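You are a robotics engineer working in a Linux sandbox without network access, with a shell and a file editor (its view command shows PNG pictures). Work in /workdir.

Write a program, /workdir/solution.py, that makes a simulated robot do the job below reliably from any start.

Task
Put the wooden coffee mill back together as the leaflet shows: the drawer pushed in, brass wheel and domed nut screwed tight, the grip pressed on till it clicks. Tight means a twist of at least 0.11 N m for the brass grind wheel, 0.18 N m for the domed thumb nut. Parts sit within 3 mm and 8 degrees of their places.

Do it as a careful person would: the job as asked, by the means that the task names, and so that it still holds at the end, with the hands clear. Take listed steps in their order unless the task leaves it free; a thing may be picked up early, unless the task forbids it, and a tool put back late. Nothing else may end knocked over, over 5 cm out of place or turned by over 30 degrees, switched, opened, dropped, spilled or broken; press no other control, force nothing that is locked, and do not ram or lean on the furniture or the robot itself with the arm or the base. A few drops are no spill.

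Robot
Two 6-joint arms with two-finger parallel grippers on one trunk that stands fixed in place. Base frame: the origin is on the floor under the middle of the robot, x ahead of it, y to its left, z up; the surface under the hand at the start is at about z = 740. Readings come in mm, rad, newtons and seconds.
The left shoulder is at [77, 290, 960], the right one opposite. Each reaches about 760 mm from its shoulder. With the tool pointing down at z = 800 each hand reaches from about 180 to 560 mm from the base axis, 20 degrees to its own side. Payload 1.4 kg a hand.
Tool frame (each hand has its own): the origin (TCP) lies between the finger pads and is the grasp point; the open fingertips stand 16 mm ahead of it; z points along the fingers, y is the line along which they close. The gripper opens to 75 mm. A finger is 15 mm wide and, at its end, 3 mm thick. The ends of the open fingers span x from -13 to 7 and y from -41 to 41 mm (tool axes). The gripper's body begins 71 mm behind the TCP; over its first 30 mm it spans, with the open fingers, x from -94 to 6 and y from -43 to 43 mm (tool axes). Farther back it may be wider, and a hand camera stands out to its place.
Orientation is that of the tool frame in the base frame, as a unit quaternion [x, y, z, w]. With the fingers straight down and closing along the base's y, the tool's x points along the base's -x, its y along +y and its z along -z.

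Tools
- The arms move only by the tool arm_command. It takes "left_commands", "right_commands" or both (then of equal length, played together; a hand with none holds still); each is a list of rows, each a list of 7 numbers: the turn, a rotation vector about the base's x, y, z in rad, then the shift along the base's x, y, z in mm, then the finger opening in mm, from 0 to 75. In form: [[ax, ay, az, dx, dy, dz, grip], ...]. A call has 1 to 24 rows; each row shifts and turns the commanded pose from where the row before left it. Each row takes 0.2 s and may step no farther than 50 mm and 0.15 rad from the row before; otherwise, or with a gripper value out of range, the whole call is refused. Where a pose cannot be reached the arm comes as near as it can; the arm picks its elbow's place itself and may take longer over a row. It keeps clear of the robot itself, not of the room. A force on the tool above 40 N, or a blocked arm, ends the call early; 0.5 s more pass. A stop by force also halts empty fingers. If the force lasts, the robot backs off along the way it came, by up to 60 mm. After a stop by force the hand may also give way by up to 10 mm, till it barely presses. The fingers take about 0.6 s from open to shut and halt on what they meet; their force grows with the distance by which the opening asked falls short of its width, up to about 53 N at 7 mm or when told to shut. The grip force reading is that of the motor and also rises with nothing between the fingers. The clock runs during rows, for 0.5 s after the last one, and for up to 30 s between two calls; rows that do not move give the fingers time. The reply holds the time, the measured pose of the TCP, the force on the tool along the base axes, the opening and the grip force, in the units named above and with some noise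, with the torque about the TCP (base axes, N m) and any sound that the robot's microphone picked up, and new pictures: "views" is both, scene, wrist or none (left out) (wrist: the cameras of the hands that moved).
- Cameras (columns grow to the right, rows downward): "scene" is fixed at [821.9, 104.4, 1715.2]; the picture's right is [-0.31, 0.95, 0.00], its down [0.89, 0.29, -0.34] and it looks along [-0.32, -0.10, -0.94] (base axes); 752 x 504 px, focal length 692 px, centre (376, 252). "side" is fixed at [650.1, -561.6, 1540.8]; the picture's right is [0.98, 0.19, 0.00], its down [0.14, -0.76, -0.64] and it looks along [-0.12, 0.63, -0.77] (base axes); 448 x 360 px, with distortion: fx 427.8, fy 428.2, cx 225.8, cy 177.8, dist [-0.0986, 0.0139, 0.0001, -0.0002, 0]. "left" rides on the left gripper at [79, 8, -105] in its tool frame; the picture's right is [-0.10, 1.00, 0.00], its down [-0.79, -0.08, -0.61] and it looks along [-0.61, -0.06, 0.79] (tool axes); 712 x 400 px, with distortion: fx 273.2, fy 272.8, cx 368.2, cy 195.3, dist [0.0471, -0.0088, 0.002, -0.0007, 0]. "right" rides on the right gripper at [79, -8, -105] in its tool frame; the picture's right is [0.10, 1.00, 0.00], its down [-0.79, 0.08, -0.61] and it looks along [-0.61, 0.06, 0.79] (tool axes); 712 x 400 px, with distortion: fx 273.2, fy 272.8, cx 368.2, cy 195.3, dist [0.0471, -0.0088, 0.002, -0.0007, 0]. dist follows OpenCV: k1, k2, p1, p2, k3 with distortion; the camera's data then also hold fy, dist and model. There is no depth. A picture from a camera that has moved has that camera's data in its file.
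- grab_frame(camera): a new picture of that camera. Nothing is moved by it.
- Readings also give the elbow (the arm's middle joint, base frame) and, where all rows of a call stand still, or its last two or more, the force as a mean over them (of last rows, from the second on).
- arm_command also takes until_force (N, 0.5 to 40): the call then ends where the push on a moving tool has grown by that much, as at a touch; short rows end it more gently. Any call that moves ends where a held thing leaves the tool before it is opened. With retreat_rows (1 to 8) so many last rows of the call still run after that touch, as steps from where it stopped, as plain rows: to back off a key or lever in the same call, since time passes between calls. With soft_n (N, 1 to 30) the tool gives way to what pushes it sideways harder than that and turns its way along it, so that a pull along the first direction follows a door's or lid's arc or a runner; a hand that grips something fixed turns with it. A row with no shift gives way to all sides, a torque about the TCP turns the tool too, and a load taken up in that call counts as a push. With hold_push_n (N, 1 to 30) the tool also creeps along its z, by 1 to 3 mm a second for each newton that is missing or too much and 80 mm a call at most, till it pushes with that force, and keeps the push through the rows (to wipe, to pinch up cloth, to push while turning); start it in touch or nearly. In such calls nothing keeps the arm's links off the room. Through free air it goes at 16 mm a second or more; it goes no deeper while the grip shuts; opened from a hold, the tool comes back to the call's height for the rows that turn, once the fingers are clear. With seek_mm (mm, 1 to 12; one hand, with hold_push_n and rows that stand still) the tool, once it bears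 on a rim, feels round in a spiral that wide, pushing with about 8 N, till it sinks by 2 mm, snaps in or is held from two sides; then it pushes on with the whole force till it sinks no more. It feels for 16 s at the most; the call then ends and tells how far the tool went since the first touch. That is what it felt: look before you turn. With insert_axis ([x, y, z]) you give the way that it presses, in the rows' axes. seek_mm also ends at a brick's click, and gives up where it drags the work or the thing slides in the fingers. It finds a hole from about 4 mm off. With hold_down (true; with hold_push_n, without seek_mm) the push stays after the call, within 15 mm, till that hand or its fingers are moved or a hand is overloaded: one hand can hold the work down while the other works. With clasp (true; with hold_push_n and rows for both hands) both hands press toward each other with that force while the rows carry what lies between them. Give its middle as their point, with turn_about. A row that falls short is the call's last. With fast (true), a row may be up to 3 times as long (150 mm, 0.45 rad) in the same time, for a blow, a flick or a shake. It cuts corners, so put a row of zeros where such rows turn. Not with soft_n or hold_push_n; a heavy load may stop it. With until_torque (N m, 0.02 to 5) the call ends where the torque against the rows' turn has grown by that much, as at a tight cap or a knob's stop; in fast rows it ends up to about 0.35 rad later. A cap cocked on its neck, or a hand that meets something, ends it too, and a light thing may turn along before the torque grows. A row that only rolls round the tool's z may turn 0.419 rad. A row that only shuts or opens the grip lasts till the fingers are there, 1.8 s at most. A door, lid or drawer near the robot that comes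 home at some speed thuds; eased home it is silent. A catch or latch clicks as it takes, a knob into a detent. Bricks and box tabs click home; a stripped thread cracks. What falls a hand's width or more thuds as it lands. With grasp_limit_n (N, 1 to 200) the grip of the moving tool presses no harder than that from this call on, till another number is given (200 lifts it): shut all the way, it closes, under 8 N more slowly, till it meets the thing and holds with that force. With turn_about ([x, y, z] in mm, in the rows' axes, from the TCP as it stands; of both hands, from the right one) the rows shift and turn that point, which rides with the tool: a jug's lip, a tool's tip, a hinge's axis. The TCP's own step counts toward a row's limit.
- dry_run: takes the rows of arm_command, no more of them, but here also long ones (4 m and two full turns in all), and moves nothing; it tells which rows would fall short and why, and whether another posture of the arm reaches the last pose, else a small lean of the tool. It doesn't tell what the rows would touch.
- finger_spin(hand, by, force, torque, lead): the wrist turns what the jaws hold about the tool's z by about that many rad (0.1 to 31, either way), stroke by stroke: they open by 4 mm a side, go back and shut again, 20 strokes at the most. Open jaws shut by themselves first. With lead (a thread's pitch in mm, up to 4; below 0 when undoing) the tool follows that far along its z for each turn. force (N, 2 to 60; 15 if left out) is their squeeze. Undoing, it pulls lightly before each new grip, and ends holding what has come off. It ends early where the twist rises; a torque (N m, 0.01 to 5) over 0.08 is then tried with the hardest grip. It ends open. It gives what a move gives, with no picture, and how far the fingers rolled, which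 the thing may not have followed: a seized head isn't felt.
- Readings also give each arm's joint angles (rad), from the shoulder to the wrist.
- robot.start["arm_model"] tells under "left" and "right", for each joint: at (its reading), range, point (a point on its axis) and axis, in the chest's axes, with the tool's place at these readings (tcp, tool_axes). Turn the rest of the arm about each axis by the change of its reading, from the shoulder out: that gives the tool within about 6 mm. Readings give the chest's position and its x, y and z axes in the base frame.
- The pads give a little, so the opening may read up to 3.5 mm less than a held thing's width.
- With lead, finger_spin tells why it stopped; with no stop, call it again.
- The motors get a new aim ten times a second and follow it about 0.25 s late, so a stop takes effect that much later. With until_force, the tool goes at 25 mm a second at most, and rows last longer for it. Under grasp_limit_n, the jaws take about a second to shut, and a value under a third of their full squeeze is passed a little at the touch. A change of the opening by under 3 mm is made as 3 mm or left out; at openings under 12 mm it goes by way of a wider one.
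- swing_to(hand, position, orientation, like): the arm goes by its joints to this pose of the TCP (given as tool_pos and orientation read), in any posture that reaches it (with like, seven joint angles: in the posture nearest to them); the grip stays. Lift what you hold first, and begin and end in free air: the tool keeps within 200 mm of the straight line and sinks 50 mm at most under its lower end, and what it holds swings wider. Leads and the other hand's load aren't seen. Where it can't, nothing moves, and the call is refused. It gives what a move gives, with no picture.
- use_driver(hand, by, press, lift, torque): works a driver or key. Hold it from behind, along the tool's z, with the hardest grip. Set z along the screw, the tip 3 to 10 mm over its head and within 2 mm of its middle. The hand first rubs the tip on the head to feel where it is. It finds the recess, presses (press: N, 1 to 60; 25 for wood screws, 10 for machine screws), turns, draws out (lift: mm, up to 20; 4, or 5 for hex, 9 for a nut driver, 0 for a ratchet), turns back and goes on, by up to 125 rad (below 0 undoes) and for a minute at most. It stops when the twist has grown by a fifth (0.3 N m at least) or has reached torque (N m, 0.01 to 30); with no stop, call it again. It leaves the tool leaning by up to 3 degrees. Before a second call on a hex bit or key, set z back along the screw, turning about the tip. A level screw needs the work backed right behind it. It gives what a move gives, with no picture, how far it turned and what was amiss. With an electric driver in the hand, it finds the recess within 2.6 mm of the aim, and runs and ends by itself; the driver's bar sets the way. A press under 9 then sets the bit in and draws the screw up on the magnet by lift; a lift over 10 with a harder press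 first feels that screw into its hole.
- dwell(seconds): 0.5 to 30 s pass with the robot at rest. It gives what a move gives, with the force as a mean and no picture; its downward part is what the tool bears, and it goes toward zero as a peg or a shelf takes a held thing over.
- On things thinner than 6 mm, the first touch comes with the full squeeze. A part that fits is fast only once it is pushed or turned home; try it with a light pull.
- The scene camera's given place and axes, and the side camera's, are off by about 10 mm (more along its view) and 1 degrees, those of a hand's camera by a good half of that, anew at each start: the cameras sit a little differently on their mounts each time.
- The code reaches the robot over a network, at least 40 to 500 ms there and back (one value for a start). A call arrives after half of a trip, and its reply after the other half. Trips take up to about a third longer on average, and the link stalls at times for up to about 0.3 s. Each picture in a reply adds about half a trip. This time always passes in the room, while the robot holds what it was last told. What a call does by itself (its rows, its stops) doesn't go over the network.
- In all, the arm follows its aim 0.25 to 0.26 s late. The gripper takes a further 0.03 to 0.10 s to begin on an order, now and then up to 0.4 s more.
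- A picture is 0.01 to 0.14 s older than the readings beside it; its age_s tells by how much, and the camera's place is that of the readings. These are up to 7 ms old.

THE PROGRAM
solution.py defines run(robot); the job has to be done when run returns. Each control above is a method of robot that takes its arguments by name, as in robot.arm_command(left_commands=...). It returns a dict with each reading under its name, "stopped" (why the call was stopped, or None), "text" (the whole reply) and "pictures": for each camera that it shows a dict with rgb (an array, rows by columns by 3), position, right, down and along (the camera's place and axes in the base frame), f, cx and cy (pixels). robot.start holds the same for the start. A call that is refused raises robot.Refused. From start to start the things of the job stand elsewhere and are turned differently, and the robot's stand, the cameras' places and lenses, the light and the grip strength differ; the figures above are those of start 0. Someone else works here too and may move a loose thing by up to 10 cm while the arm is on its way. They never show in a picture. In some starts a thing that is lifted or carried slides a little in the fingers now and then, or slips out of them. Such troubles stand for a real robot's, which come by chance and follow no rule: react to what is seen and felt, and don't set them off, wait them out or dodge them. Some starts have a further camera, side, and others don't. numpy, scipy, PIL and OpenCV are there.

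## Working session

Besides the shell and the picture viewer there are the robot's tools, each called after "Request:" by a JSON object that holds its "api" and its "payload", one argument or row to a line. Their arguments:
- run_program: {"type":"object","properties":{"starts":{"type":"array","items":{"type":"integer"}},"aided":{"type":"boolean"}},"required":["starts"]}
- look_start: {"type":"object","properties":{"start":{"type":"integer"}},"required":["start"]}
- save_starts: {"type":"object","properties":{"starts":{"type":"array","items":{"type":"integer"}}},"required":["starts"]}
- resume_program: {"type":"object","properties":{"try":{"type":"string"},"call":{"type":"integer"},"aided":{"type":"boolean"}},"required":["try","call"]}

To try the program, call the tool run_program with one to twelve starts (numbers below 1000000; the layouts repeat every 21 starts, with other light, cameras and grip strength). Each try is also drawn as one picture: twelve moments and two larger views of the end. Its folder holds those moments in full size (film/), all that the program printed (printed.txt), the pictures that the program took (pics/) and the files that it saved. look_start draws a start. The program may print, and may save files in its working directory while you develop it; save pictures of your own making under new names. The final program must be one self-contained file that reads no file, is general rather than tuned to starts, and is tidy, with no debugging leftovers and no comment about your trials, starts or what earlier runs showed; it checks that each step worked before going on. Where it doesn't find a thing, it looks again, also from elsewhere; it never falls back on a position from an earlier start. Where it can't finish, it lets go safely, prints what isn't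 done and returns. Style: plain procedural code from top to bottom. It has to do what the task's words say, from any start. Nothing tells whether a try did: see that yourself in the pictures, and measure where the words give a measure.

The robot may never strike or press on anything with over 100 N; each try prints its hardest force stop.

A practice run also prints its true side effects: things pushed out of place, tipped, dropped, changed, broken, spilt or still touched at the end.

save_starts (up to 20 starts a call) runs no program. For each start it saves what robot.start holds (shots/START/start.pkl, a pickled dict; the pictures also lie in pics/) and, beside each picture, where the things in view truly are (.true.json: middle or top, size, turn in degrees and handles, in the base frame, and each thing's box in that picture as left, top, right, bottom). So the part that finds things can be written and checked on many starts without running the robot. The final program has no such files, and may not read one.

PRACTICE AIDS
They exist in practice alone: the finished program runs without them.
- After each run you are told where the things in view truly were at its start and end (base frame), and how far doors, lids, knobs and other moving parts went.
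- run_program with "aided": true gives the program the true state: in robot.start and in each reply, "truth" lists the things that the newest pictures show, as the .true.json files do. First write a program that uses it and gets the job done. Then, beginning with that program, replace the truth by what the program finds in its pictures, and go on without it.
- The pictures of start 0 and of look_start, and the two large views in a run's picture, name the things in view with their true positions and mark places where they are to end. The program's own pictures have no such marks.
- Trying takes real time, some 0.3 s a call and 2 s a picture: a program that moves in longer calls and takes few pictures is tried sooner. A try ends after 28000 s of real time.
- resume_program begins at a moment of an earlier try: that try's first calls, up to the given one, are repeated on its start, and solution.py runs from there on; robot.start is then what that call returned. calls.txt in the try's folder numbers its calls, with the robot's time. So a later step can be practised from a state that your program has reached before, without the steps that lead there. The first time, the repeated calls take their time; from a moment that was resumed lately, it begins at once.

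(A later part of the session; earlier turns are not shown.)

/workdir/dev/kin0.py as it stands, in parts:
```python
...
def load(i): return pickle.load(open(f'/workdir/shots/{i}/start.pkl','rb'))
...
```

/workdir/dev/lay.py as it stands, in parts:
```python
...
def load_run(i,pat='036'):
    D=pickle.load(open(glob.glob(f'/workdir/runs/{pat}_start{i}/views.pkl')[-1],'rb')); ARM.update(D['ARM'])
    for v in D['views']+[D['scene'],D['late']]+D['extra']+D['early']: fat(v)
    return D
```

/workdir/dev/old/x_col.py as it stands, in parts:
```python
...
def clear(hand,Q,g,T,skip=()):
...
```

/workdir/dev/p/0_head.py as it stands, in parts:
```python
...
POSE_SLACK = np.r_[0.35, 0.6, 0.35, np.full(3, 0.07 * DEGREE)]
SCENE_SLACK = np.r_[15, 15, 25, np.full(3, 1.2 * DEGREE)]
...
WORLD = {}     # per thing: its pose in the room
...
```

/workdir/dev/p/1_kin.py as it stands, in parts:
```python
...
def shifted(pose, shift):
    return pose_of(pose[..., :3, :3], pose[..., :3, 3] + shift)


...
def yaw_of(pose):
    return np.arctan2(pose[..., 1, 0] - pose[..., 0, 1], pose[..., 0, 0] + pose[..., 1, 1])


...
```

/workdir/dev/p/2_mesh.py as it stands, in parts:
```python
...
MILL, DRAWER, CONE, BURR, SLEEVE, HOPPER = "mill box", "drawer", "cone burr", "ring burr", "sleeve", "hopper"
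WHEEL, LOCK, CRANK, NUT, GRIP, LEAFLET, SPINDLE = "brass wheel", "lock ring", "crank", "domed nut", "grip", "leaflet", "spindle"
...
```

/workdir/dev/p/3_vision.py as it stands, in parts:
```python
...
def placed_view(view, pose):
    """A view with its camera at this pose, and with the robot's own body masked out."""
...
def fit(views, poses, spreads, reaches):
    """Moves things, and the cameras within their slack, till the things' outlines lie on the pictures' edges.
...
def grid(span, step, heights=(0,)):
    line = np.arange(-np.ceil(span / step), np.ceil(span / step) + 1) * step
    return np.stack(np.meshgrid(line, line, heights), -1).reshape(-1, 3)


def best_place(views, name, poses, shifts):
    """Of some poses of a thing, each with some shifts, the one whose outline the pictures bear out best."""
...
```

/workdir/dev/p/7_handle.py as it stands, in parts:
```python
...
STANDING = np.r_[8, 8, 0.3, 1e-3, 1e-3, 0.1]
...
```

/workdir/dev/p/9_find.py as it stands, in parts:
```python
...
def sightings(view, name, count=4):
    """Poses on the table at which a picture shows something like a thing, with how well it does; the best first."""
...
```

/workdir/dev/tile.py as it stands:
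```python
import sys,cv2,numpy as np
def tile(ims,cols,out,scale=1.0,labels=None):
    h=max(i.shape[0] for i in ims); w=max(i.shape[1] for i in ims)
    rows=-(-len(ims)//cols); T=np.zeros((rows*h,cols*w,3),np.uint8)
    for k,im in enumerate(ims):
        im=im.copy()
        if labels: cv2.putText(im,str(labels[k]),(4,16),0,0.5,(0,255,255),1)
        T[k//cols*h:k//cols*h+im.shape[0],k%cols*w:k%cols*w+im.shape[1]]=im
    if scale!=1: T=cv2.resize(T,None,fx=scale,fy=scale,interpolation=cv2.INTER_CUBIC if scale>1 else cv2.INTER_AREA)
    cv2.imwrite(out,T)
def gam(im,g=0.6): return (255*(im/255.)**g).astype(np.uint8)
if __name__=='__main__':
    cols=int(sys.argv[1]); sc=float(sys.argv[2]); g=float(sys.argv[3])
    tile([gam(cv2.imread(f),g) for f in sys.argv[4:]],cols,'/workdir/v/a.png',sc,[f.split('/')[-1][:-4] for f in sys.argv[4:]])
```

```bash
cd /workdir/dev; cat p/8_act.py
```

```text
# ---------------------------------------------------------------- taking and putting down

def refit(views, spreads, reaches=(7, 5, 4, 3, 2, 1.5, 1.2)):
    """Updates the poses of some things from pictures, if enough of each outline is found; returns whether it was."""
    spreads = {name: spread * [1, 1, 1, 1, 1, 0.01 if name in ROUND else 1] for name, spread in spreads.items()}
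    poses, quality, _ = fit(views, {name: WORLD[name] for name in spreads}, spreads, reaches)
    if min(share for share, _ in quality.values()) < LEAST_SHARE:
        return False
    for name, pose in poses.items():
        note_pose(name, pose)
    return True


def confirm(views, name):
    """Makes sure by pictures that a thing stands on the table, within a finger's width of where it should."""
    turns = np.arange(-21, 22, 3) * DEGREE if name not in ROUND else np.zeros(1)
    note_pose(name, best_place(views, name, upright([*WORLD[name][:2, 3], TABLE], yaw_of(WORLD[name]) + turns), grid(10.5, 1.5))[0])
    if not refit(views, {name: STANDING * [0.3, 0.3, 1, 1, 1, 1]}):
        raise Trouble(f"the {name} is not where it was")


def width_for(name, tool):
    return RIM_WIDTH if name == DRAWER and -tool[2, 2] < np.cos(STEEPEST) else WIDTH[name]


def shut_on(hand, name, width):
    send(hand, [], 0, rest=2, grasp_limit_n=200)
    if not max(width - 6, 3) < gap_of(hand) < width + 2:
        raise Trouble(f"the fingers have missed the {name}")


def take(hand, name, tool):
    """Picks a standing part up, after a close look at where it stands."""
    hold, width = np.linalg.inv(tool) @ WORLD[name], width_for(name, tool)
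    travel(hand, shifted(tool, 40 * UP), opening=width + 14, rest=2)
    confirm([look(hand)], name)
    tool = WORLD[name] @ np.linalg.inv(hold)
    glide(hand, shifted(tool, 4 * UP), 10)
    glide(hand, tool, 3)
    if not settle(hand, tool, 1.0, 1.0, 4) and np.linalg.norm(step_between(tool_now(hand), tool)[:3]) > 4:
        raise Trouble(f"the fingers do not get down to the {name}")
    shut_on(hand, name, width)
    ARM[hand].update(load=(name, np.linalg.inv(tool_now(hand)) @ WORLD[name]), held=gap_of(hand))
    glide(hand, shifted(tool, 40 * UP), 12)


def let_go(hand, lift):
    """Opens the fingers and lifts them clear of what they held."""
    ARM[hand]["load"] = None
    send(hand, [], max(gap_of(hand), ARM[hand]["held"]) + 12)
    glide(hand, shifted(tool_now(hand), lift * UP), 14)


def put_down(hand, pose):
    """Stands the held part on the table."""
    name = ARM[hand]["load"][0]
    travel(hand, tool_for(hand, shifted(pose, 40 * UP)), 20)
    glide(hand, tool_for(hand, shifted(pose, 7 * UP)), 8)
    glide(hand, tool_for(hand, shifted(pose, -1.5 * UP)), 3)
    let_go(hand, 40)
    confirm([look(hand)], name)


def move_aside(name, needed):
    hand, tool, pose = free_spot(name, needed)
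    take(hand, name, tool)
    put_down(hand, pose)
    park(hand)


def mill_is_at(goal):
    move = step_between(WORLD[MILL], goal)
    return np.hypot(*move[:2]) < 6 and abs(move[5]) < 3 * DEGREE


def shift_mill(goal):
    """Takes the mill by its collar and slides it over the table to a new pose."""
    choices = []
    for hand in SIDE:
        tools = np.array([grasp_pose(MILL, pose, HEADINGS[PITCHES > 46 * DEGREE], PITCHES[PITCHES > 46 * DEGREE]) for pose in (WORLD[MILL], goal)])
        room = np.min([room_for(hand, shifted(tools, lift * UP), hand_balls(hand, 72), solids_but(MILL, *MOUNTED), False) for lift in (0, 30)], axis=(0, 1))
        merit = np.minimum(room, 25) - 8 * (link_joints(hand, tools)[..., 4:] ** 2).sum((0, 2)) + 75 * tools[0, :, 2, 0] - 1000 * (room < 3)
        choices.append((merit.max(), hand, tools[0, merit.argmax()]))
    merit, hand, tool = max(choices, key=lambda choice: choice[0])
    if merit < -500:
        raise Trouble("no hand can slide the mill")
    hold = np.linalg.inv(tool) @ WORLD[MILL]
    travel(hand, shifted(tool, 25 * UP - 45 * level(heading_of(tool))), opening=75, rest=2)
    confirm([look(hand)], MILL)
    tool = WORLD[MILL] @ np.linalg.inv(hold)
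    glide(hand, shifted(tool, 12 * UP))
    glide(hand, tool, 3)
    settle(hand, tool, 1.0, 0.8, 4)
    shut_on(hand, MILL, WIDTH[MILL])
    for _ in range(3):
        hold = np.linalg.inv(tool_now(hand)) @ WORLD[MILL]
        if mill_is_at(goal) or room_for(hand, goal @ np.linalg.inv(hold), hand_balls(hand, 72), solids_but(MILL, *MOUNTED)) < 3:
            break
        move = step_between(WORLD[MILL], goal) * [1, 1, 0, 0, 0, 55]
        drag = move / np.linalg.norm(move) * [7, 7, 0, 0, 0, 0.45]
        follow(hand, between(tool_now(hand), goal @ np.linalg.inv(hold)), 5, push=drag + np.r_[2 * UP, 0, 0, 0])
        glide(hand, tool_now(hand), rest=2)
        note_pose(MILL, tool_now(hand) @ hold)
        confirm([look(hand)], MILL)
    glide(hand, shifted(tool_now(hand), 12 * UP), 5, opening=75)
    glide(hand, shifted(tool_now(hand), 18 * UP - 45 * level(heading_of(tool_now(hand)))), rest=2)
    confirm([look(hand)], MILL)
    park(hand)


# ---------------------------------------------------------------- the drawer

def drawn_out():
    return (np.linalg.inv(WORLD[DRAWER]) @ drawer_pose(WORLD[MILL], 0))[1, 3]


def inspect_drawer():
    """Finds with the right hand's camera where the mill is, and the drawer in the fingers."""
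    view = look("right")
    if not (refit([view], {MILL: STANDING * [0.3, 0.3, 1, 1, 1, 0.3]}) and refit([view], {DRAWER: IN_HAND})):
        raise Trouble("the drawer and its slot are not seen")
    ARM["right"]["load"] = DRAWER, np.linalg.inv(tool_now("right")) @ WORLD[DRAWER]


def insert_drawer():
    """Takes the drawer with the right hand, rests its back on the mill's foot and slides it half way in."""
    pitches = PITCHES[PITCHES[:, 0] < STEEPEST, 0]
    tools = np.array([grasp_pose(DRAWER, drawer_pose(WORLD[MILL], out, lift), 0, pitches) for out, lift in DRAWER_WAY])
    room = room_for("right", tools, hand_balls("right", WIDTH[DRAWER] + 12), solids_but(DRAWER), False).min(0)
    ease = np.minimum(ease_of("right", DRAWER, WORLD[DRAWER])[:len(pitches), 0], 100 + 3 * np.minimum(room, 12) - 1000 * (room < 0))
    if ease.max() < 0:
        raise Trouble("there is no room to put the drawer in")
    take("right", DRAWER, grasp_pose(DRAWER, WORLD[DRAWER], 0, pitches[ease.argmax()]))
    travel("right", tool_for("right", drawer_pose(WORLD[MILL], 98, 35)), 20)
    for _ in range(3):
        glide("right", tool_for("right", drawer_pose(WORLD[MILL], 96, 12)), 6, rest=2)
        inspect_drawer()
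        settle("right", tool_for("right", drawer_pose(WORLD[MILL], 90, 7)), 0.8, 2.0, 4)
        for out in (88, 78, 62, 46):
            glide("right", tool_for("right", drawer_pose(WORLD[MILL], out, -1)), 4)
            if drawn_out() > out + 7:
                break
        inspect_drawer()
        if drawn_out() < 54:
            let_go("right", 32)
            MOUNTED.append(DRAWER)
            return
        glide("right", tool_for("right", drawer_pose(WORLD[MILL], 96, 1)), 6)
    raise Trouble("the drawer does not go into its slot")


def push_drawer_home():
    """Pushes the knob with the back of a finger till the drawer is flush."""
    for beyond in (8, 13, 18):
        room, gap, tool = knob_push(WORLD[MILL], solids_but(DRAWER))
        if room < 0:
            raise Trouble("there is no room to push the drawer home")
        outward = -WORLD[MILL][:3, 1]
        start = shifted(tool, (drawn_out() + 9) * outward)
        travel("right", shifted(start, 30 * UP), opening=gap, grasp_limit_n=10)
        glide("right", start, 6)
        settle("right", start, 1.5, 2.0, 3)
        glide("right", shifted(tool, -beyond * outward), 4)
        glide("right", shifted(tool, 14 * outward), 6)
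        glide("right", shifted(tool, 14 * outward + 30 * UP), 10, rest=2)
        view = look("right")
        confirm([view], MILL)
        WORLD[DRAWER] = best_place([view], DRAWER, [drawer_pose(WORLD[MILL], 0)], np.arange(-1, 55, 0.5)[:, None] * -WORLD[MILL][:3, 1])[0]
        if drawn_out() < 1.8:
            return
    raise Trouble("the drawer does not go home")


# ---------------------------------------------------------------- setting parts on

def watch(hand, target, across):
    """Brings the hand's camera to where it sees a target from nearby, at about a right angle to a heading."""
    random = np.random.default_rng(2)
    bearings, slopes = random.uniform(-np.pi, np.pi, 1500), random.uniform(5, 40, 1500) * DEGREE
    distances = random.uniform(190, 280, 1500)
    eyes = target + distances[:, None] * (np.sin(slopes)[:, None] * UP - np.cos(slopes)[:, None] * level(bearings))
    tools = watching(hand, eyes, target, np.pi / 2 - slopes - random.uniform(18, 36, 1500) * DEGREE)
    room = room_for(hand, tools, hand_balls(hand, 75), solids_but())
    merit = (np.minimum(room, 45) - 1000 * (room < 20) - 60 * np.cos(bearings - across) ** 2 - 0.1 * distances - 20 * abs(slopes - 0.3)
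             - 8 * (link_joints(hand, tools)[:, 4:] ** 2).sum(1))
    if merit.max() < -500:
        raise Trouble(f"the {hand} hand finds no place to watch from")
    travel(hand, tools[merit.argmax()], opening=75, rest=2)


def inspect_hold(hand):
    """Finds, with both hand cameras, how the held part sits in the fingers and where its seat is."""
    name, views = ARM[hand]["load"][0], [look(hand), look(OTHER[hand])]
    if not refit(views, {MILL: STANDING * [0.3, 0.3, 1, 1, 1, 0.3]}):
        raise Trouble("the mill is not where it was")
    WORLD[name] = best_place(views, name, [WORLD[name]], grid(7.5, 1.5, np.arange(-9, 5, 1.5)))[0]
    if not refit(views, {name: IN_HAND, CRANK if name == GRIP else SPINDLE: STANDING * [0.2, 0.2, 1, 1, 1, 0.5]}, (5, 4, 3, 2, 1.5, 1.2)):
        raise Trouble(f"the {name} is not seen in the fingers")
    ARM[hand]["load"] = name, np.linalg.inv(tool_now(hand)) @ WORLD[name]


def lower(hand, name, turn):
    """Lets the held part down over the spindle or the pin, as far as it goes; returns whether it is set on."""
    tip, floor = tip_for(name), SET_ON[name]
    heights = np.r_[tip + 1.5, np.arange(tip - 6, floor, -10), floor - 2]
    for height in heights[heights < height_of(name)]:
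        glide(hand, tool_for(hand, seat_pose(name, height, turn)), 4)
        if height_of(name) > height + 4:
            break
    return height_of(name) < floor + 3


def set_on(hand, name, turn):
    """Carries the held part to the mill and sets it on, with the other hand's camera watching."""
    tip = tip_for(name)
    travel(hand, tool_for(hand, seat_pose(name, tip + 28, turn)), 20)
    glide(hand, tool_for(hand, seat_pose(name, tip + 13, turn)), 6)
    watch(OTHER[hand], seat_pose(name, tip - 15)[:3, 3], heading_of(tool_now(hand)))
    for _ in range(5):
        inspect_hold(hand)
        if height_of(name) > tip + 1:
            settle(hand, tool_for(hand, seat_pose(name, tip + 7, turn)), 1.0, 2.0, 3)
        if lower(hand, name, turn):
            return
        glide(hand, shifted(tool_now(hand), 9 * UP), 4)
    raise Trouble(f"the {name} does not go on")


def leave_on(hand, name):
    """Lets go of a part that is set on and looks how it sits; returns how far it is above its place."""
    let_go(hand, max(WORLD[MILL][2, 3] + 205 - apply(tool_now(hand), CORNER)[2], 28))
    MOUNTED.append(name)
    return seated(name, [look(hand), look(OTHER[hand])])


def seated(name, views):
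    """Finds a part on the spindle or the pin; returns how far it is above its place."""
    home = seat_pose(name, HOME[name], yaw_of(WORLD[name]) - yaw_of(WORLD[MILL]))
    WORLD[name] = best_place(views, name, [home], np.arange(-2, tip_for(name) - HOME[name] + 3)[:, None] * UP)[0]
    if not refit(views, {name: np.r_[1, 1, 2, DEGREE, DEGREE, 6 * DEGREE]}, (4, 3, 2, 1.5, 1.2)):
        raise Trouble(f"the {name} is not seen on the mill")
    return height_of(name) - HOME[name]


# ---------------------------------------------------------------- screwing and pressing

def stroke(name, height, headings, pitch):
    """Tool poses round a part on the spindle, from one heading in the room to another."""
    return grasp_pose(name, seat_pose(name, height + 2), np.linspace(*headings, 30) - yaw_of(WORLD[MILL]), pitch)


def widest_stroke(hand, name):
    """The pitch and the two headings between which the hand turns a part on the spindle."""
    seat = seat_pose(name, HOME[name] + 2)
    easy = ease_of(hand, name, seat, (0, 12)) - 1000 * (range_left(hand, link_joints(hand, grasp_pose(name, seat, HEADINGS, PITCHES))) < 0.2)
    for steps in range(21, 7, -1):
        span = np.min([np.roll(easy, step, axis=1) for step in range(steps + 1)], axis=0) - 30 * PITCHES
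        if span.max() > 0:
            row, column = np.unravel_index(span.argmax(), span.shape)
            first = wrapped(HEADINGS[row, column] + yaw_of(WORLD[MILL]))
            return PITCHES[row, column], first, first - steps * HEADINGS[0, 1]
    raise Trouble(f"the {hand} hand has no room to turn the {name}")


def twist(hand, name):
    """Turns the gripped part slowly with the hardest grip; returns whether its twist stopped the hand."""
    shut_on(hand, name, WIDTH[name])
    aims = [swung(ARM[hand]["aim"], WORLD[SPINDLE][:3, 3], -step * DEGREE) for step in range(1, 21)]
    return "torque" in str(send(hand, aims, until_torque=TWIST[name]))


def start_thread(hand):
    """Gives the held part its first turn on the thread, with a light push."""
    park(OTHER[hand])
    turning = np.array([swung(tool_now(hand), WORLD[SPINDLE][:3, 3], angle) for angle in np.linspace(0, -65 * DEGREE, 20)])
    follow(hand, turning, push=np.r_[-2 * UP, 0, 0, 0])
    ARM[hand]["load"] = None


def screw_down(hand, name, height):
    """Runs a part down its thread with a grip that slips, and tightens it till it has stopped the hand twice in a row."""
    pitch, first, last = widest_stroke(hand, name)
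    stops = 0
    for _ in range(45):
        follow(hand, stroke(name, height, (heading_of(tool_now(hand)), first), pitch), opening=WIDTH[name] + 12)
        near = height < HOME[name] + 2
        end = first - 20 * DEGREE if stops else last + 22 * DEGREE * near
        follow(hand, stroke(name, height, (first, end), pitch), opening=0, grasp_limit_n=9)
        stops = stops + 1 if near and twist(hand, name) else 0
        if stops == 2:
            return
        height = max(height - THREAD_PITCH[name] * (first - end) / (2 * np.pi), HOME[name])
    raise Trouble(f"the {name} does not get tight")


def press_grip():
    """Presses on the grip with shut fingers, harder and harder, till it clicks."""
    tools = tool_pose(WORLD[GRIP][:3, 3] * [1, 1, 0] + (WORLD[MILL][2, 3] + HOME[GRIP] + GRIP_HEIGHT + 2) * UP, HEADINGS, PITCHES - 15 * DEGREE) @ upright(-CORNER)
    choices = []
    for hand in SIDE:
        links, pressing = link_joints(hand, tools), aims_for(hand, tools, np.r_[-30 * UP, 0, 0, 0])
        room = room_for(hand, tools, hand_balls(hand, 0), solids_but(GRIP), False)
        left = np.minimum(range_left(hand, links), np.minimum(pressing - JOINT_LOW, JOINT_HIGH - pressing).min(-1))
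        merit = np.minimum(room, 15) + 100 * np.minimum(left, 0.25) - 40 * PITCHES - 30 * links[..., 4] ** 2 - 1000 * (room < 3)
        choices.append((merit.max(), hand, tools[np.unravel_index(merit.argmax(), merit.shape)]))
    _, hand, tool = max(choices, key=lambda choice: choice[0])
    park(OTHER[hand])
    travel(hand, shifted(tool, 25 * UP), opening=0, grasp_limit_n=10)
    glide(hand, shifted(tool, 5 * UP), 5)
    settle(hand, shifted(tool, 4 * UP), 0.8, 1.5, 3)
    glide(hand, tool, 3)
    LINK["heard"] = ""
    for force in (4, 9, 13, 16, 18, 20, 22, 24, 0):
        if not (force and clicked()):
            aims = np.linspace(unchain(hand, ARM[hand]["aim"]), aims_for(hand, tool, np.r_[-force * UP, 0, 0, 0]), 12)
            send(hand, paced(chain(hand, aims)[0], 6 if force else 15), rest=2)
    glide(hand, shifted(tool, 25 * UP))
    if not clicked():
        raise Trouble("the grip does not click")


def clicked():
    return "snap" in LINK["heard"] or "click" in LINK["heard"]
```

```bash
cd /workdir/dev; cat p/9_find.py p/A_job.py h.py e21.py lay.py t27.py
```

```text
# ---------------------------------------------------------------- finding things

# Per thing, in logarithms of its colour over the table's: how bright it is, its red over green and its green over blue.
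COLOUR = {MILL: (-1.12, 0.04, -0.03), DRAWER: (-0.58, 0.28, 0.35), CONE: (-0.44, 0, 0), BURR: (-1.33, 0, 0), SLEEVE: (0, 0, 0),
          HOPPER: (-1.4, -0.53, 0.07), WHEEL: (-0.5, 0.23, 0.95), LOCK: (-0.65, 0.9, 0.05), CRANK: (-1.22, 0.02, -0.05),
          NUT: (-0.34, 0, -0.03), GRIP: (-0.23, 0.2, 0.34)}
YAWS = {MILL: np.arange(46, 136, 4), DRAWER: np.arange(0, 360, 6), CRANK: np.arange(0, 360, 6), HOPPER: np.arange(0, 180, 12)}
LEAST_MERIT = 0.15
EASIEST_FIRST = [HOPPER, DRAWER, BURR, CRANK, WHEEL, LOCK, GRIP, CONE, NUT, SLEEVE]


def table_spots(step):
    spots = grid(420, step) + [580, 0, TABLE]
    return spots[abs(spots[:, 0] - 580) < 290]


def surface_of(name, count=40):
    """Points spread evenly over a thing's faces."""
    triangles, random = SHAPES[name]["triangles"], np.random.default_rng(0)
    area = np.linalg.norm(np.cross(triangles[:, 1] - triangles[:, 0], triangles[:, 2] - triangles[:, 0]), axis=1)
    return np.einsum("nk,nkj->nj", random.dirichlet(np.ones(3), count), triangles[random.choice(len(area), count, p=area / area.sum())])


def likeness_map(view, name, mask):
    """Per pixel, how well the picture has a thing's colour."""
    spots = grid(200, 10) + [600, 0, TABLE]
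    colours, clear = (next(sampled(view, image, spots, np.zeros((1, 3))))[0] for image in (view["image"], mask))
    ratio = np.log((view["image"] + np.float32(6)) / (np.median(colours[clear > 0] if clear.any() else colours, axis=0) + 6))
    tint = ratio @ [[1 / 3, 1, 0], [1 / 3, -1, 1], [1 / 3, 0, -1]]
    spread = np.r_[0.45, 0.09 + 0.35 * np.abs(COLOUR[name][1:])]
    return (np.exp(-0.5 * (((tint - COLOUR[name]) / spread) ** 2).sum(2)) * mask).astype(np.float32)


def sightings(view, name, count=4):
    """Poses on the table at which a picture shows something like a thing, with how well it does; the best first."""
    mask = view["free"].copy()
    for other, pose in WORLD.items():
        if other != name and (name != MILL or other not in MOUNTED):
            blot(mask, view, apply(pose, SHAPES[other]["points"][::3]), 1)
    likeness, surface = likeness_map(view, name, mask), surface_of(name)
    middle = surface.mean(0) * [1, 1, 0]
    spots = table_spots(4 if name == MILL else 2.5)
    near = cv2.GaussianBlur(likeness, (0, 0), 4)
    spots = spots[np.concatenate(list(sampled(view, near, surface.mean(0)[None] - middle, spots)))[:, 0] > (0.3 if name == MILL else 0.12)]
    view = {**view, "slope": slope_map(view, mask), "free": np.ones_like(mask), "fingers": {}}
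    tiles = np.rint(spots[:, :2] / 140) @ [1, 99]
    scores, yaws = np.zeros(len(spots)), np.zeros(len(spots))
    for tile in np.unique(tiles):
        inside = np.where(tiles == tile)[0]
        centre = spots[inside].mean(0)
        for yaw in YAWS.get(name, np.zeros(1)) * DEGREE:
            pose, shifts = upright(centre, yaw) @ upright(-middle), spots[inside] - centre
            edges, length = edge_score(view, name, pose, shifts, {})
            colour = np.concatenate([part.mean(1) for part in sampled(view, likeness, apply(pose, surface), shifts)])
            score = edges / (length + 5) * np.sqrt(colour)
            yaws[inside[score > scores[inside]]] = yaw
            scores[inside] = np.maximum(scores[inside], score)
    found = []
    while len(found) < count and scores.max(initial=0) > 0:
        best = scores.argmax()
        found.append((scores[best], upright(spots[best], yaws[best]) @ upright(-middle)))
        scores[np.linalg.norm(spots - spots[best], axis=1) < 22] = 0
    return found


def find_leaflet(view):
    """The leaflet stands between the robot and the work, and faces the work."""
    shifts = grid(120, 4)
    return best_place([view], LEAFLET, upright([275, 0, TABLE], np.arange(66, 115, 2) * DEGREE), shifts[abs(shifts[:, 0]) < 55])[0]


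def locate(name, overviews, closeups):
    """Finds a thing on the table: of its sightings in some pictures, the one that further pictures bear out; returns whether it did."""
    best = (LEAST_MERIT, None)
    for view in overviews:
        for score, pose in sightings(view, name):
            if score > best[0]:
                pose, _ = best_place(closeups, name, [pose], grid(15, 1.5))
                poses, quality, _ = fit([view] + closeups, {name: pose}, {name: STANDING}, (4, 3, 2, 1.5, 1.2, 1))
                share, length = quality[name]
                best = max(best, (score * share * length / (length + 60), poses[name]), key=lambda choice: choice[0])
    if best[1] is not None:
        note_pose(name, best[1])
    return best[1] is not None


def overlook(hand):
    """Pictures of the table from above, from several places."""
    views = []
    for x, y, heading in ((470, 260, 0), (520, 110, -20), (430, 150, -60), (560, 230, -70)):
        tool = tool_pose([x, y * SIDE[hand], 1010], heading * SIDE[hand] * DEGREE, 12 * DEGREE)
        if room_for(hand, tool, hand_balls(hand, 75), solids_but()) > 20:
            travel(hand, tool, opening=75, rest=2)
            views.append(look(hand))
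    park(hand)
    return views


def review():
    """With both arms parked, looks whether the things are still where they were, and finds those that are not."""
    scene = look("scene")
    WORLD[SPINDLE] = WORLD[MILL]
    lost = [name for name in EASIEST_FIRST if name not in WORLD]
    for name in [MILL] + loose_things():
        note_pose(name, upright([*WORLD[name][:2, 3], TABLE], yaw_of(WORLD[name])))
        poses, quality, _ = fit([scene], {name: WORLD[name]}, {name: STANDING * [0.3, 0.3, 1, 1, 1, 0.3]}, (3, 2, 1.5, 1.2))
        if quality[name][0] > 0.55:
            note_pose(name, poses[name])
        elif quality[name][1] > 15:
            lost.append(name)
    if lost:
        closeups = [view for hand in SIDE for view in overlook(hand)]
        for name in lost:
            if name != MILL:
                WORLD.pop(name, None)
        for name in sorted(lost, key=([MILL] + EASIEST_FIRST).index):
            if not (locate(name, [scene], closeups) or locate(name, closeups, closeups)):
                print(f"The {name} is not seen on the table.")


# ---------------------------------------------------------------- the job

def bring_mill_to(goal):
    if not mill_is_at(goal):
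        shift_mill(goal)


def fit_drawer():
    """Makes room before the slot, puts the drawer in and pushes it home."""
    if DRAWER not in MOUNTED:
        goal, needed, in_the_way = plan_drawer()
        for name in in_the_way:
            move_aside(name, needed)
        bring_mill_to(goal)
        insert_drawer()
    push_drawer_home()


def fit_part(name):
    """Sets a part on the mill, and screws or presses it home if it is of that kind."""
    if name not in MOUNTED:
        ease, hand, tool, turn = grasp_for_seat(name)
        if ease < 0:
            raise Trouble(f"no hand can take the {name}")
        take(hand, name, tool)
        set_on(hand, name, turn + CRANK_LEAD * (name == CRANK))
        if name in TWIST:
            start_thread(hand)
            screw_down(hand, name, SET_ON[name] - 1.5)
            watch(OTHER[hand], seat_pose(name, HOME[name])[:3, 3], heading_of(tool_now(hand)))
        if leave_on(hand, name) > 3 + 2 * (name == GRIP):
            raise Trouble(f"the {name} has not gone down to its place")
    if name == GRIP:
        press_grip()


def withdraw():
    """Lets go of whatever is held, where it is safe, and parks both arms."""
    for hand in SIDE:
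        park(hand)


def attempt(step, *args):
    """Does a step of the job, and tries it again from a fresh look if it goes wrong."""
    for left in range(2, -1, -1):
        try:
            review()
            step(*args)
            withdraw()
            return
        except Trouble as trouble:
            print("Trouble:", trouble)
            withdraw()
            if not left:
                raise


# ================= DEV HARNESS
import pickle,glob,os,time,sys,traceback
np.set_printoptions(precision=1,suppress=True,linewidth=190)
NAMES={'table mill box':MILL,'grounds tray':DRAWER,'cone burr':CONE,'ring burr':BURR,'white sleeve':SLEEVE,'green hopper':HOPPER,'brass grind wheel':WHEEL,'red lock ring':LOCK,'black crank':CRANK,'domed thumb nut':NUT,'wooden crank grip':GRIP,'leaflet':LEAFLET}
ORIGIN={CRANK:[-38,0,0],DRAWER:[0,-23.6,0]}
DEV={'truth':{},'calls':0,'verbose':False,'n':0}
def note_truth(r):
    t=r.get('truth')
    if t:
        for x in (t['things'] if isinstance(t,dict) else t):
            if x['name'] in NAMES and not (x['name']=='leaflet' and x['centre'][1]<-400): DEV['truth'][NAMES[x['name']]]=x
def true_world():
    return {n:upright([*t['centre'][:2],t['foot_top_z'][0]],np.radians(t['yaw']))@upright(ORIGIN.get(n,[0,0,0])) for n,t in DEV['truth'].items()}
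class Proxy:
    def __init__(s,r): s.r=r; s.start=r.start; s.Refused=r.Refused; note_truth(r.start)
    def __getattr__(s,k):
        def f(**kw):
            DEV['calls']+=1; r=getattr(s.r,k)(**kw); note_truth(r)
            if r.get('stopped') and 'torque grew' not in r['stopped']: print('   [%d] STOP'%DEV['calls'],str(r['stopped'])[:140]); log('STOP',r['stopped'])
            ex={k:v for k,v in r.items() if k not in('pictures','text','truth','stopped','time_s','taken','stops so far','chest position','chest axes') and not k.startswith(('left_','right_')) and 'joints allow' not in k and 'stopped in' not in k and 'hardest press' not in k}
            if k=='arm_command':
                h='left' if 'left_commands' in kw else 'right'; old=LINK['reading']; LINK['reading']=r; T=tool_now(h); d=step_between(ARM[h]['aim'],read_pose(h)); LINK['reading']=old
                print(DEV['calls'],sys._getframe(2).f_code.co_name,sys._getframe(3).f_code.co_name,h[0],len(kw[h+'_commands']),'t',r['time_s'],T[:3,3],tdesc(T),'lag',d[:3],'%.1f'%np.degrees(np.linalg.norm(d[3:])),'F',np.array(r[h+'_force']),'gap',r[h+'_finger_gap'],r[h+'_grasp_force'],file=TRACE)
            if ex: log('EXTRA',str(ex)[:400])
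            return r
        return f
def slim(v): return {k:x for k,x in v.items() if k not in('image','slope')}
def fat(v): v['image']=cv2.GaussianBlur(v['rgb'],(0,0),0.6); return v
def checkpoint(name,**more):
    LINK['reading']=r=LINK['robot'].dwell(seconds=0.5)
    pickle.dump(dict(ARM=ARM,WORLD=WORLD,MOUNTED=MOUNTED,LINK={k:v for k,v in LINK.items() if k not in('robot','reading')},reading={k:v for k,v in r.items() if k!='pictures'},DEV=DEV,name=name,more=more),open(f'ck_{name}.pkl','wb'))
    log('CK',name,'call',DEV['calls'],'t',r['time_s'],'cpu %.0f'%time.process_time())
def restore(robot):
    if robot.start['time_s']==0: return None
    best=None
    for f in glob.glob('/workdir/runs/*/ck_*.pkl'):
        c=pickle.load(open(f,'rb')); r=c['reading']
        d=abs(r['time_s']-robot.start['time_s'])+sum(abs(np.subtract(r[h+'_tool_pos'],robot.start[h+'_tool_pos'])).sum() for h in SIDE)
        if best is None or d<best[0]: best=d,c,f
    d,c,f=best; log('restored',f,'diff %.2f'%d); LINK['heard']=''; ARM.update(c['ARM']); WORLD.update(c['WORLD']); LINK.update(c['LINK']); DEV.update(c['DEV']); LINK.update(robot=robot,reading=robot.start); WORLD.setdefault(SPINDLE,WORLD[MILL]); MOUNTED[:]=c.get('MOUNTED',[SPINDLE]); [ARM[h].setdefault('held',0) for h in SIDE]; return c['name']
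def overlay(v,poses=None,g=0.7):
    poses=poses or WORLD; im=(255*(v['rgb'][...,::-1]/255.)**g).astype(np.uint8); im=cv2.resize(im,None,fx=2,fy=2,interpolation=cv2.INTER_CUBIC); inv=np.linalg.inv(v['pose'])
    for n,P in poses.items():
        i=seen_edges(v,n,P,{**WORLD,**poses})
        for p in to_pixels(v,apply(inv@P,SHAPES[n]['points'][i]))*2+.5: cv2.circle(im,(int(p[0]*8),int(p[1]*8)),7,(255,0,255),-1,cv2.LINE_AA,3)
    return im
def shot(tag,*views):
    for v in views: DEV['n']+=1; cv2.imwrite(f"ov_{DEV['n']:03d}_{tag}_{v['camera']}.jpg",overlay(v))
def rep(hand,tag=''):
    T=tool_now(hand); r=LINK['reading']; d=step_between(ARM[hand]['aim'],read_pose(hand))
    print(' ',tag,hand[0],'p',T[:3,3],'lag',d[:3],np.degrees(d[3:]),'F',force_on(hand),'T',np.round(np.array(r[hand+'_torque'])*100),'gap',r[hand+'_finger_gap'],r[hand+'_grasp_force'])
def compare(names=None):
    T=true_world(); G=WORLD[MILL]@np.linalg.inv(T[MILL])
    for n in names or WORLD:
        if n in T and n in WORLD: print('   %-12s'%n,WORLD[n][:3,3],'err',WORLD[n][:3,3]-T[n][:3,3],'yaw %.1f/%.0f'%(np.degrees(yaw_of(WORLD[n])),DEV['truth'][n]['yaw']),'lean %.1f/%s'%(np.degrees(lean_of(WORLD[n])),DEV['truth'][n]['tilt']))
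def jrep(h,tag=''):
    j,l=posture(h); r=LINK['reading']
    print(tag,'p',tool_now(h)[:3,3],'jlag',np.degrees(l),'F',force_on(h),'T',np.round(np.array(r[h+'_torque'])*100),'gap',r[h+'_finger_gap'],r[h+'_grasp_force'])
def tr(name,tag=''):
    r=LINK['robot'].grab_frame(camera='scene'); T=true_world(); t=DEV['truth'][name]
    print('   TRUE',tag,name.split()[-1],apply(np.linalg.inv(T[MILL]),T[name][:3,3]),t['yaw'],t['tilt'],'| mill',T[MILL][:2,3],DEV['truth'][MILL]['yaw'],DEV['truth'][MILL]['tilt'],'| est',apply(np.linalg.inv(WORLD[MILL]),WORLD[name][:3,3]))
def wrench(hand):
    j,l=posture(hand); J=jacobian(hand,j); w=np.linalg.solve(J,l*STIFFNESS)
    return 'lag %s T %s F %s'%(np.round(np.degrees(l)*10),np.round(np.array(LINK['reading'][hand+'_torque'])*100),force_on(hand))
LOG=open('log.txt','a',buffering=1); TRACE=open('trace.txt','a',buffering=1)
def log(*a): print('[%d]'%DEV['calls'],*a,file=LOG)
def wrap(fname,after=None,before=None):
    f=globals()[fname]
    def g(*a,**k):
        if before: before(*a,**k)
        r=f(*a,**k)
        if after: after(r,*a,**k)
        return r
    globals()[fname]=g
def tstr(name):
    if not DEV.get('aided'): return ''
    LINK['robot'].grab_frame(camera='scene'); T=true_world()
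    if name not in T: return ''
    t=DEV['truth'][name]; m=DEV['truth'][MILL]
    return 'TRUE %s %s yaw %s tilt %s | mill %s %s %s'%(name,apply(np.linalg.inv(T[MILL]),T[name][:3,3]),t['yaw']-m['yaw'],t['tilt'],T[MILL][:2,3],m['yaw'],m['tilt'])
def rel(name): return '%s yaw %.1f lean %.1f'%(apply(np.linalg.inv(WORLD[MILL]),WORLD[name][:3,3]),np.degrees(wrapped(yaw_of(WORLD[name])-yaw_of(WORLD[MILL]))),np.degrees(lean_of(WORLD[name])))
def tdesc(tool): return 'hd %.0f p %.0f'%(np.degrees(heading_of(tool)),np.degrees(np.arccos(-tool[2,2])))
def _fit(r,views,poses,*a,**k):
    out=''
    for n in poses:
        d=step_between(poses[n],r[0][n]); out+=' %s %.2f/%d d%s %.1f'%(n,*r[1][n],d[:3],np.degrees(np.linalg.norm(d[3:])))
    log('   fit',len(views),out)
    if len(views)<4:
        pickle.dump(dict(views=[slim(v) for v in views],WORLD=WORLD,poses=poses,result=r,by=sys._getframe(3).f_code.co_name,ARM=ARM,MOUNTED=MOUNTED),open('fit_%03d_%s.pkl'%(DEV['calls'],list(poses)[0].split()[-1]),'wb'))
        for v,c in zip(views,r[2]):
            DEV['n']+=1; cv2.imwrite('ov_%03d_c%d_%s_%s.jpg'%(DEV['n'],DEV['calls'],list(poses)[0].split()[-1],v['camera']),overlay({**v,'pose':c},r[0]),[1,70])
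def instrument():
    wrap('fit',_fit)
    wrap('take',lambda r,h,n,t:log('took',n,'gap',gap_of(h)),lambda h,n,t:log('take',n,h,tdesc(t),WORLD[n][:3,3],'cpu %.0f'%time.process_time()))
    wrap('shut_on',None,lambda h,n,w:log('  shut at',(np.linalg.inv(tool_now(h))@WORLD[n])[:3,3]) if n not in TWIST or height_of(n)<50 else 0)
    wrap('settle',lambda r,h,t,*a:r or log('  unsettled',step_between(t,tool_now(h))[:3]))
    wrap('shift_mill',lambda r,g:log('shifted',step_between(g,WORLD[MILL])[:2],'%.1f'%np.degrees(step_between(g,WORLD[MILL])[5]),tstr(MILL)),lambda g:log('shift',step_between(WORLD[MILL],g)[:2],'%.0f'%np.degrees(step_between(WORLD[MILL],g)[5])))
    wrap('put_down',lambda r,h,p:log('put down',p[:3,3]))
    wrap('inspect_drawer',lambda r:log('  drawer',rel(DRAWER),tstr(DRAWER)))
    wrap('push_drawer_home',lambda r:log('home',rel(DRAWER),tstr(DRAWER)))
    wrap('inspect_hold',lambda r,h:log('  hold',rel(ARM[h]['load'][0]),'tip',(WORLD[SPINDLE]-WORLD[MILL])[:2,3]))
    wrap('lower',lambda r,h,n,t:log('  lower',r,rel(n),tstr(n)))
    wrap('seated',lambda r,n,v:log('seated',n,'%.1f'%r,rel(n),tstr(n)))
    wrap('widest_stroke',lambda r,h,n:log('  strokes',np.degrees(r)))
    wrap('twist',lambda r,h,n:log('  twist',r,tstr(n) if r else '',tstr(CRANK) if r and n==NUT else ''))
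    wrap('press_grip',lambda r:log('pressed',tstr(GRIP),tstr(CRANK)))
    wrap('grasp_for_seat',lambda r,n:DEV.__setitem__('ease',r[0]))
    wrap('set_on',None,lambda h,n,t:log('  ease %.0f'%DEV['ease']))
def review():
    LINK['robot'].grab_frame(camera='scene'); T=true_world(); WORLD[SPINDLE]=WORLD[MILL]
    for n in loose_things()+[MILL]:
        if np.linalg.norm((T[n]-WORLD[n])[:3,3])>9 or DEV['truth'][n]['tilt']>10: print('MOVED',n,WORLD[n][:3,3],T[n][:3,3],DEV['truth'][n]['tilt']); note_pose(n,T[n])
def withdraw():
    for hand in SIDE:
        if ARM[hand]['load']: raise RuntimeError('holding')
        park(hand)
def run(robot):
    robot=Proxy(robot); done=restore(robot); DEV['aided']=True; instrument(); first=LINK.setdefault('first',WORLD[MILL])
    steps=[('drawer',fit_drawer,()),('rest',lambda:bring_mill_to(plan_rest(first)),())]+[(n.replace(' ','_'),fit_part,(n,)) for n in PARTS[1:]]
    names=[s[0] for s in steps]
    try:
        for name,f,a in steps[names.index(done)+1 if done in names else 0:]:
            attempt(f,*a); checkpoint(name)
        print('DONE',DEV['calls'])
    except Exception: print('FAILED in',name,DEV['calls'],traceback.format_exc()[-300:])
from core import *; load_core(globals())
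import kin0
np.set_printoptions(precision=1,suppress=True,linewidth=170)
NAMES={'table mill box':MILL,'grounds tray':DRAWER,'cone burr':CONE,'ring burr':BURR,'white sleeve':SLEEVE,'green hopper':HOPPER,'brass grind wheel':WHEEL,'red lock ring':LOCK,'black crank':CRANK,'domed thumb nut':NUT,'wooden crank grip':GRIP,'leaflet':LEAFLET}
ORIGIN={CRANK:[-38,0,0],DRAWER:[0,-23.6,0]}
def true_world(T):
    return {NAMES[n]:upright([*t['centre'][:2],TABLE],np.radians(t['yaw']))@upright(ORIGIN.get(NAMES[n],[0,0,0])) for n,t in T.items() if n in NAMES}
def setup(i):
    WORLD.clear(); WORLD.update(true_world(kin0.truth(i))); r={}; WORLD.setdefault(LEAFLET,upright([272,WORLD[MILL][1,3]+7,TABLE],np.pi/2))
    for f in glob.glob(f'/workdir/runs/0[13]*_start{i}/ck_cal.pkl'): L=pickle.load(open(f,'rb'))['WORLD'][LEAFLET]; WORLD[LEAFLET]=upright([*L[:2,3],TABLE],yaw_of(L))
    for h in SIDE:
        e=USUAL_ERRORS.copy(); aim=tool_pose([400,430*SIDE[h],1000],0,.2)
        ARM[h]=dict(errors=e,base=base_of(h,e),fingers=np.eye(4),aim=aim,load=None,opening=75,mount=pose_of(np.eye(3),[79,8*SIDE[h],-105]))
        r[h+'_orientation']=Rotation.from_matrix(aim[:3,:3]).as_quat(); r[h+'_tool_pos']=aim[:3,3]; r[h+'_finger_gap']=75
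    LINK['reading']=r
def fat(v): v['image']=cv2.GaussianBlur(v['rgb'],(0,0),0.6); return v
def load_run(i,pat='036'):
    D=pickle.load(open(glob.glob(f'/workdir/runs/{pat}_start{i}/views.pkl')[-1],'rb')); ARM.update(D['ARM'])
    for v in D['views']+[D['scene'],D['late']]+D['extra']+D['early']: fat(v)
    return D
from lay import *
import resource
r=np.random.default_rng(5)
for i in (0,2,3,4,5,6,9,11,13,15,18)[int(sys.argv[1])::2]:
    D=load_run(i); T=pickle.load(open('/workdir/runs/036_start%d/ck_cal.pkl'%i,'rb'))['WORLD']; WORLD.clear(); t=time.time()
    G=nudged(np.eye(4),np.r_[r.normal(0,6,3),r.normal(0,.003,3)])
    views=[placed_view({**w,'slack':POSE_SLACK/4},G@w['pose']) for w in D.pop('views')]
    WORLD[MILL]=sightings(D['scene'],MILL,1)[0][1]; WORLD[LEAFLET]=find_leaflet(D['scene']); p0=views[0]['pose']
    views=level_on_mill(views); G=views[0]['pose']@np.linalg.inv(p0)@G; t1=time.time()
    find_all(views,{**D['late'],'slack':SCENE_SLACK})
    print(i,'%.0f+%.0fs'%(t1-t,time.time()-t1),np.array([np.linalg.norm((WORLD[n]-G@T[n])[:3,3]) if n in WORLD else -1 for n in [MILL,LEAFLET]+PARTS]),np.array([np.degrees(wrapped(yaw_of(WORLD[n])-yaw_of(G@T[n]),np.pi if n==HOPPER else 2*np.pi)) for n in (MILL,LEAFLET,DRAWER,HOPPER,CRANK)]),resource.getrusage(0).ru_maxrss//1000,flush=True)
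    del views,D
```

```bash
cd /workdir/dev; cat core.py; cat > t28.py <<'E'
from lay import *
import resource
r=np.random.default_rng(5)
for i,name in ((0,WHEEL),(15,SLEEVE),(2,CRANK)):
    D=load_run(i); T=pickle.load(open('/workdir/runs/036_start%d/ck_cal.pkl'%i,'rb'))['WORLD']; WORLD.clear(); t=time.time()
    views=[placed_view({**w,'slack':POSE_SLACK/4},w['pose']) for w in D.pop('views')]
    WORLD.update(T); WORLD.pop(SPINDLE,None)
    for n in EASIEST_FIRST[EASIEST_FIRST.index(name):]: WORLD.pop(n)
    scene={**D['late'],'slack':SCENE_SLACK}
    seen, _ = best_place([scene], MILL, [WORLD[MILL]], grid(60, 1.5))
    scene = placed_view(scene, shifted(scene["pose"], WORLD[MILL][:3, 3] - seen[:3, 3]))
    print(i,name,T[name][:3,3],np.degrees(yaw_of(T[name])))
    closeups=views[::3]
    for score,pose in sightings(scene,name,6):
        p,s2=best_place(closeups,name,[pose],grid(15,1.5))
        poses, quality, _ = fit([scene] + closeups, {name: p}, {name: STANDING}, (4, 3, 2, 1.5, 1.2, 1))
        print('  %.2f'%score,pose[:3,3],'%.0f'%np.degrees(yaw_of(pose)),'%.2f'%s2,poses[name][:3,3],np.round(quality[name],2).tolist())
    cv2.imwrite('/workdir/v/s%d.png'%i,scene['rgb'][...,::-1])
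E
python3 t28.py; python3 tile.py 2 1 0.8 ../v/s0.png ../v/s15.png ../v/s2.png
```

```text
import glob,os,pickle,sys,time,json
def load_core(G,names=None):
    for f in sorted(glob.glob('/workdir/dev/p/*.py')):
        if names is None or os.path.basename(f)[0] in names: exec(compile(open(f).read(),f,'exec'),G)
0 brass wheel [427.5  98.3 740.4] 76.26805832308963
  0.49 [429.5  98.4 740. ] 0 0.81 [427.5  98.5 740.3] [0.96, 275.0]
  0.25 [492.  263.4 740. ] 0 0.41 [487.  264.7 740. ] [0.53, 160.0]
  0.05 [449.5 108.4 740. ] 0 0.28 [436.4  94.2 739.7] [0.29, 264.0]
  0.04 [409.5 108.4 740. ] 0 0.59 [427.4  98.5 740.3] [0.95, 279.0]
15 sleeve [ 563.3 -218.6  739.8] 115.17285046492421
  0.57 [ 562.5 -216.4  740. ] 0 0.42 [ 550.4 -219.5  740. ] [0.36, 73.0]
  0.28 [ 370.  -231.4  740. ] 0 0.24 [ 379.9 -215.2  740. ] [0.11, 93.0]
  0.26 [470.  211.1 740. ] 0 0.15 [485.9 212.1 740.1] [0.26, 58.0]
  0.26 [ 540.  -371.4  740. ] 0 0.30 [ 555.2 -367.5  740. ] [0.44, 79.0]
  0.26 [ 397.5 -213.9  740. ] 0 0.34 [ 406.6 -213.1  740. ] [0.41, 51.0]
  0.25 [375.    3.6 740. ] 0 0.23 [386.6  16.7 740. ] [0.2, 339.0]
2 crank [578.6  81.8 740.6] 97.98137443760344
  0.66 [575.4  81.3 740. ] 96 0.74 [578.6  81.6 740.8] [0.9, 863.0]
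  0.33 [568.  135.7 740. ] -78 0.46 [566.3 150.9 740.4] [0.44, 848.0]
  0.33 [560.5 180.7 740. ] -78 0.53 [566.1 165.3 740.4] [0.57, 820.0]
  0.22 [ 419.4 -431.6  740. ] 72 0.33 [ 433.  -412.6  740. ] [0.44, 97.0]
  0.21 [ 435.4 -456.2  740. ] 96 0.24 [ 423.1 -459.   740. ] [0.37, 121.0]
  0.20 [385.  -80.7 740. ] -24 0.27 [369.6 -65.3 739.8] [0.21, 938.0]
```

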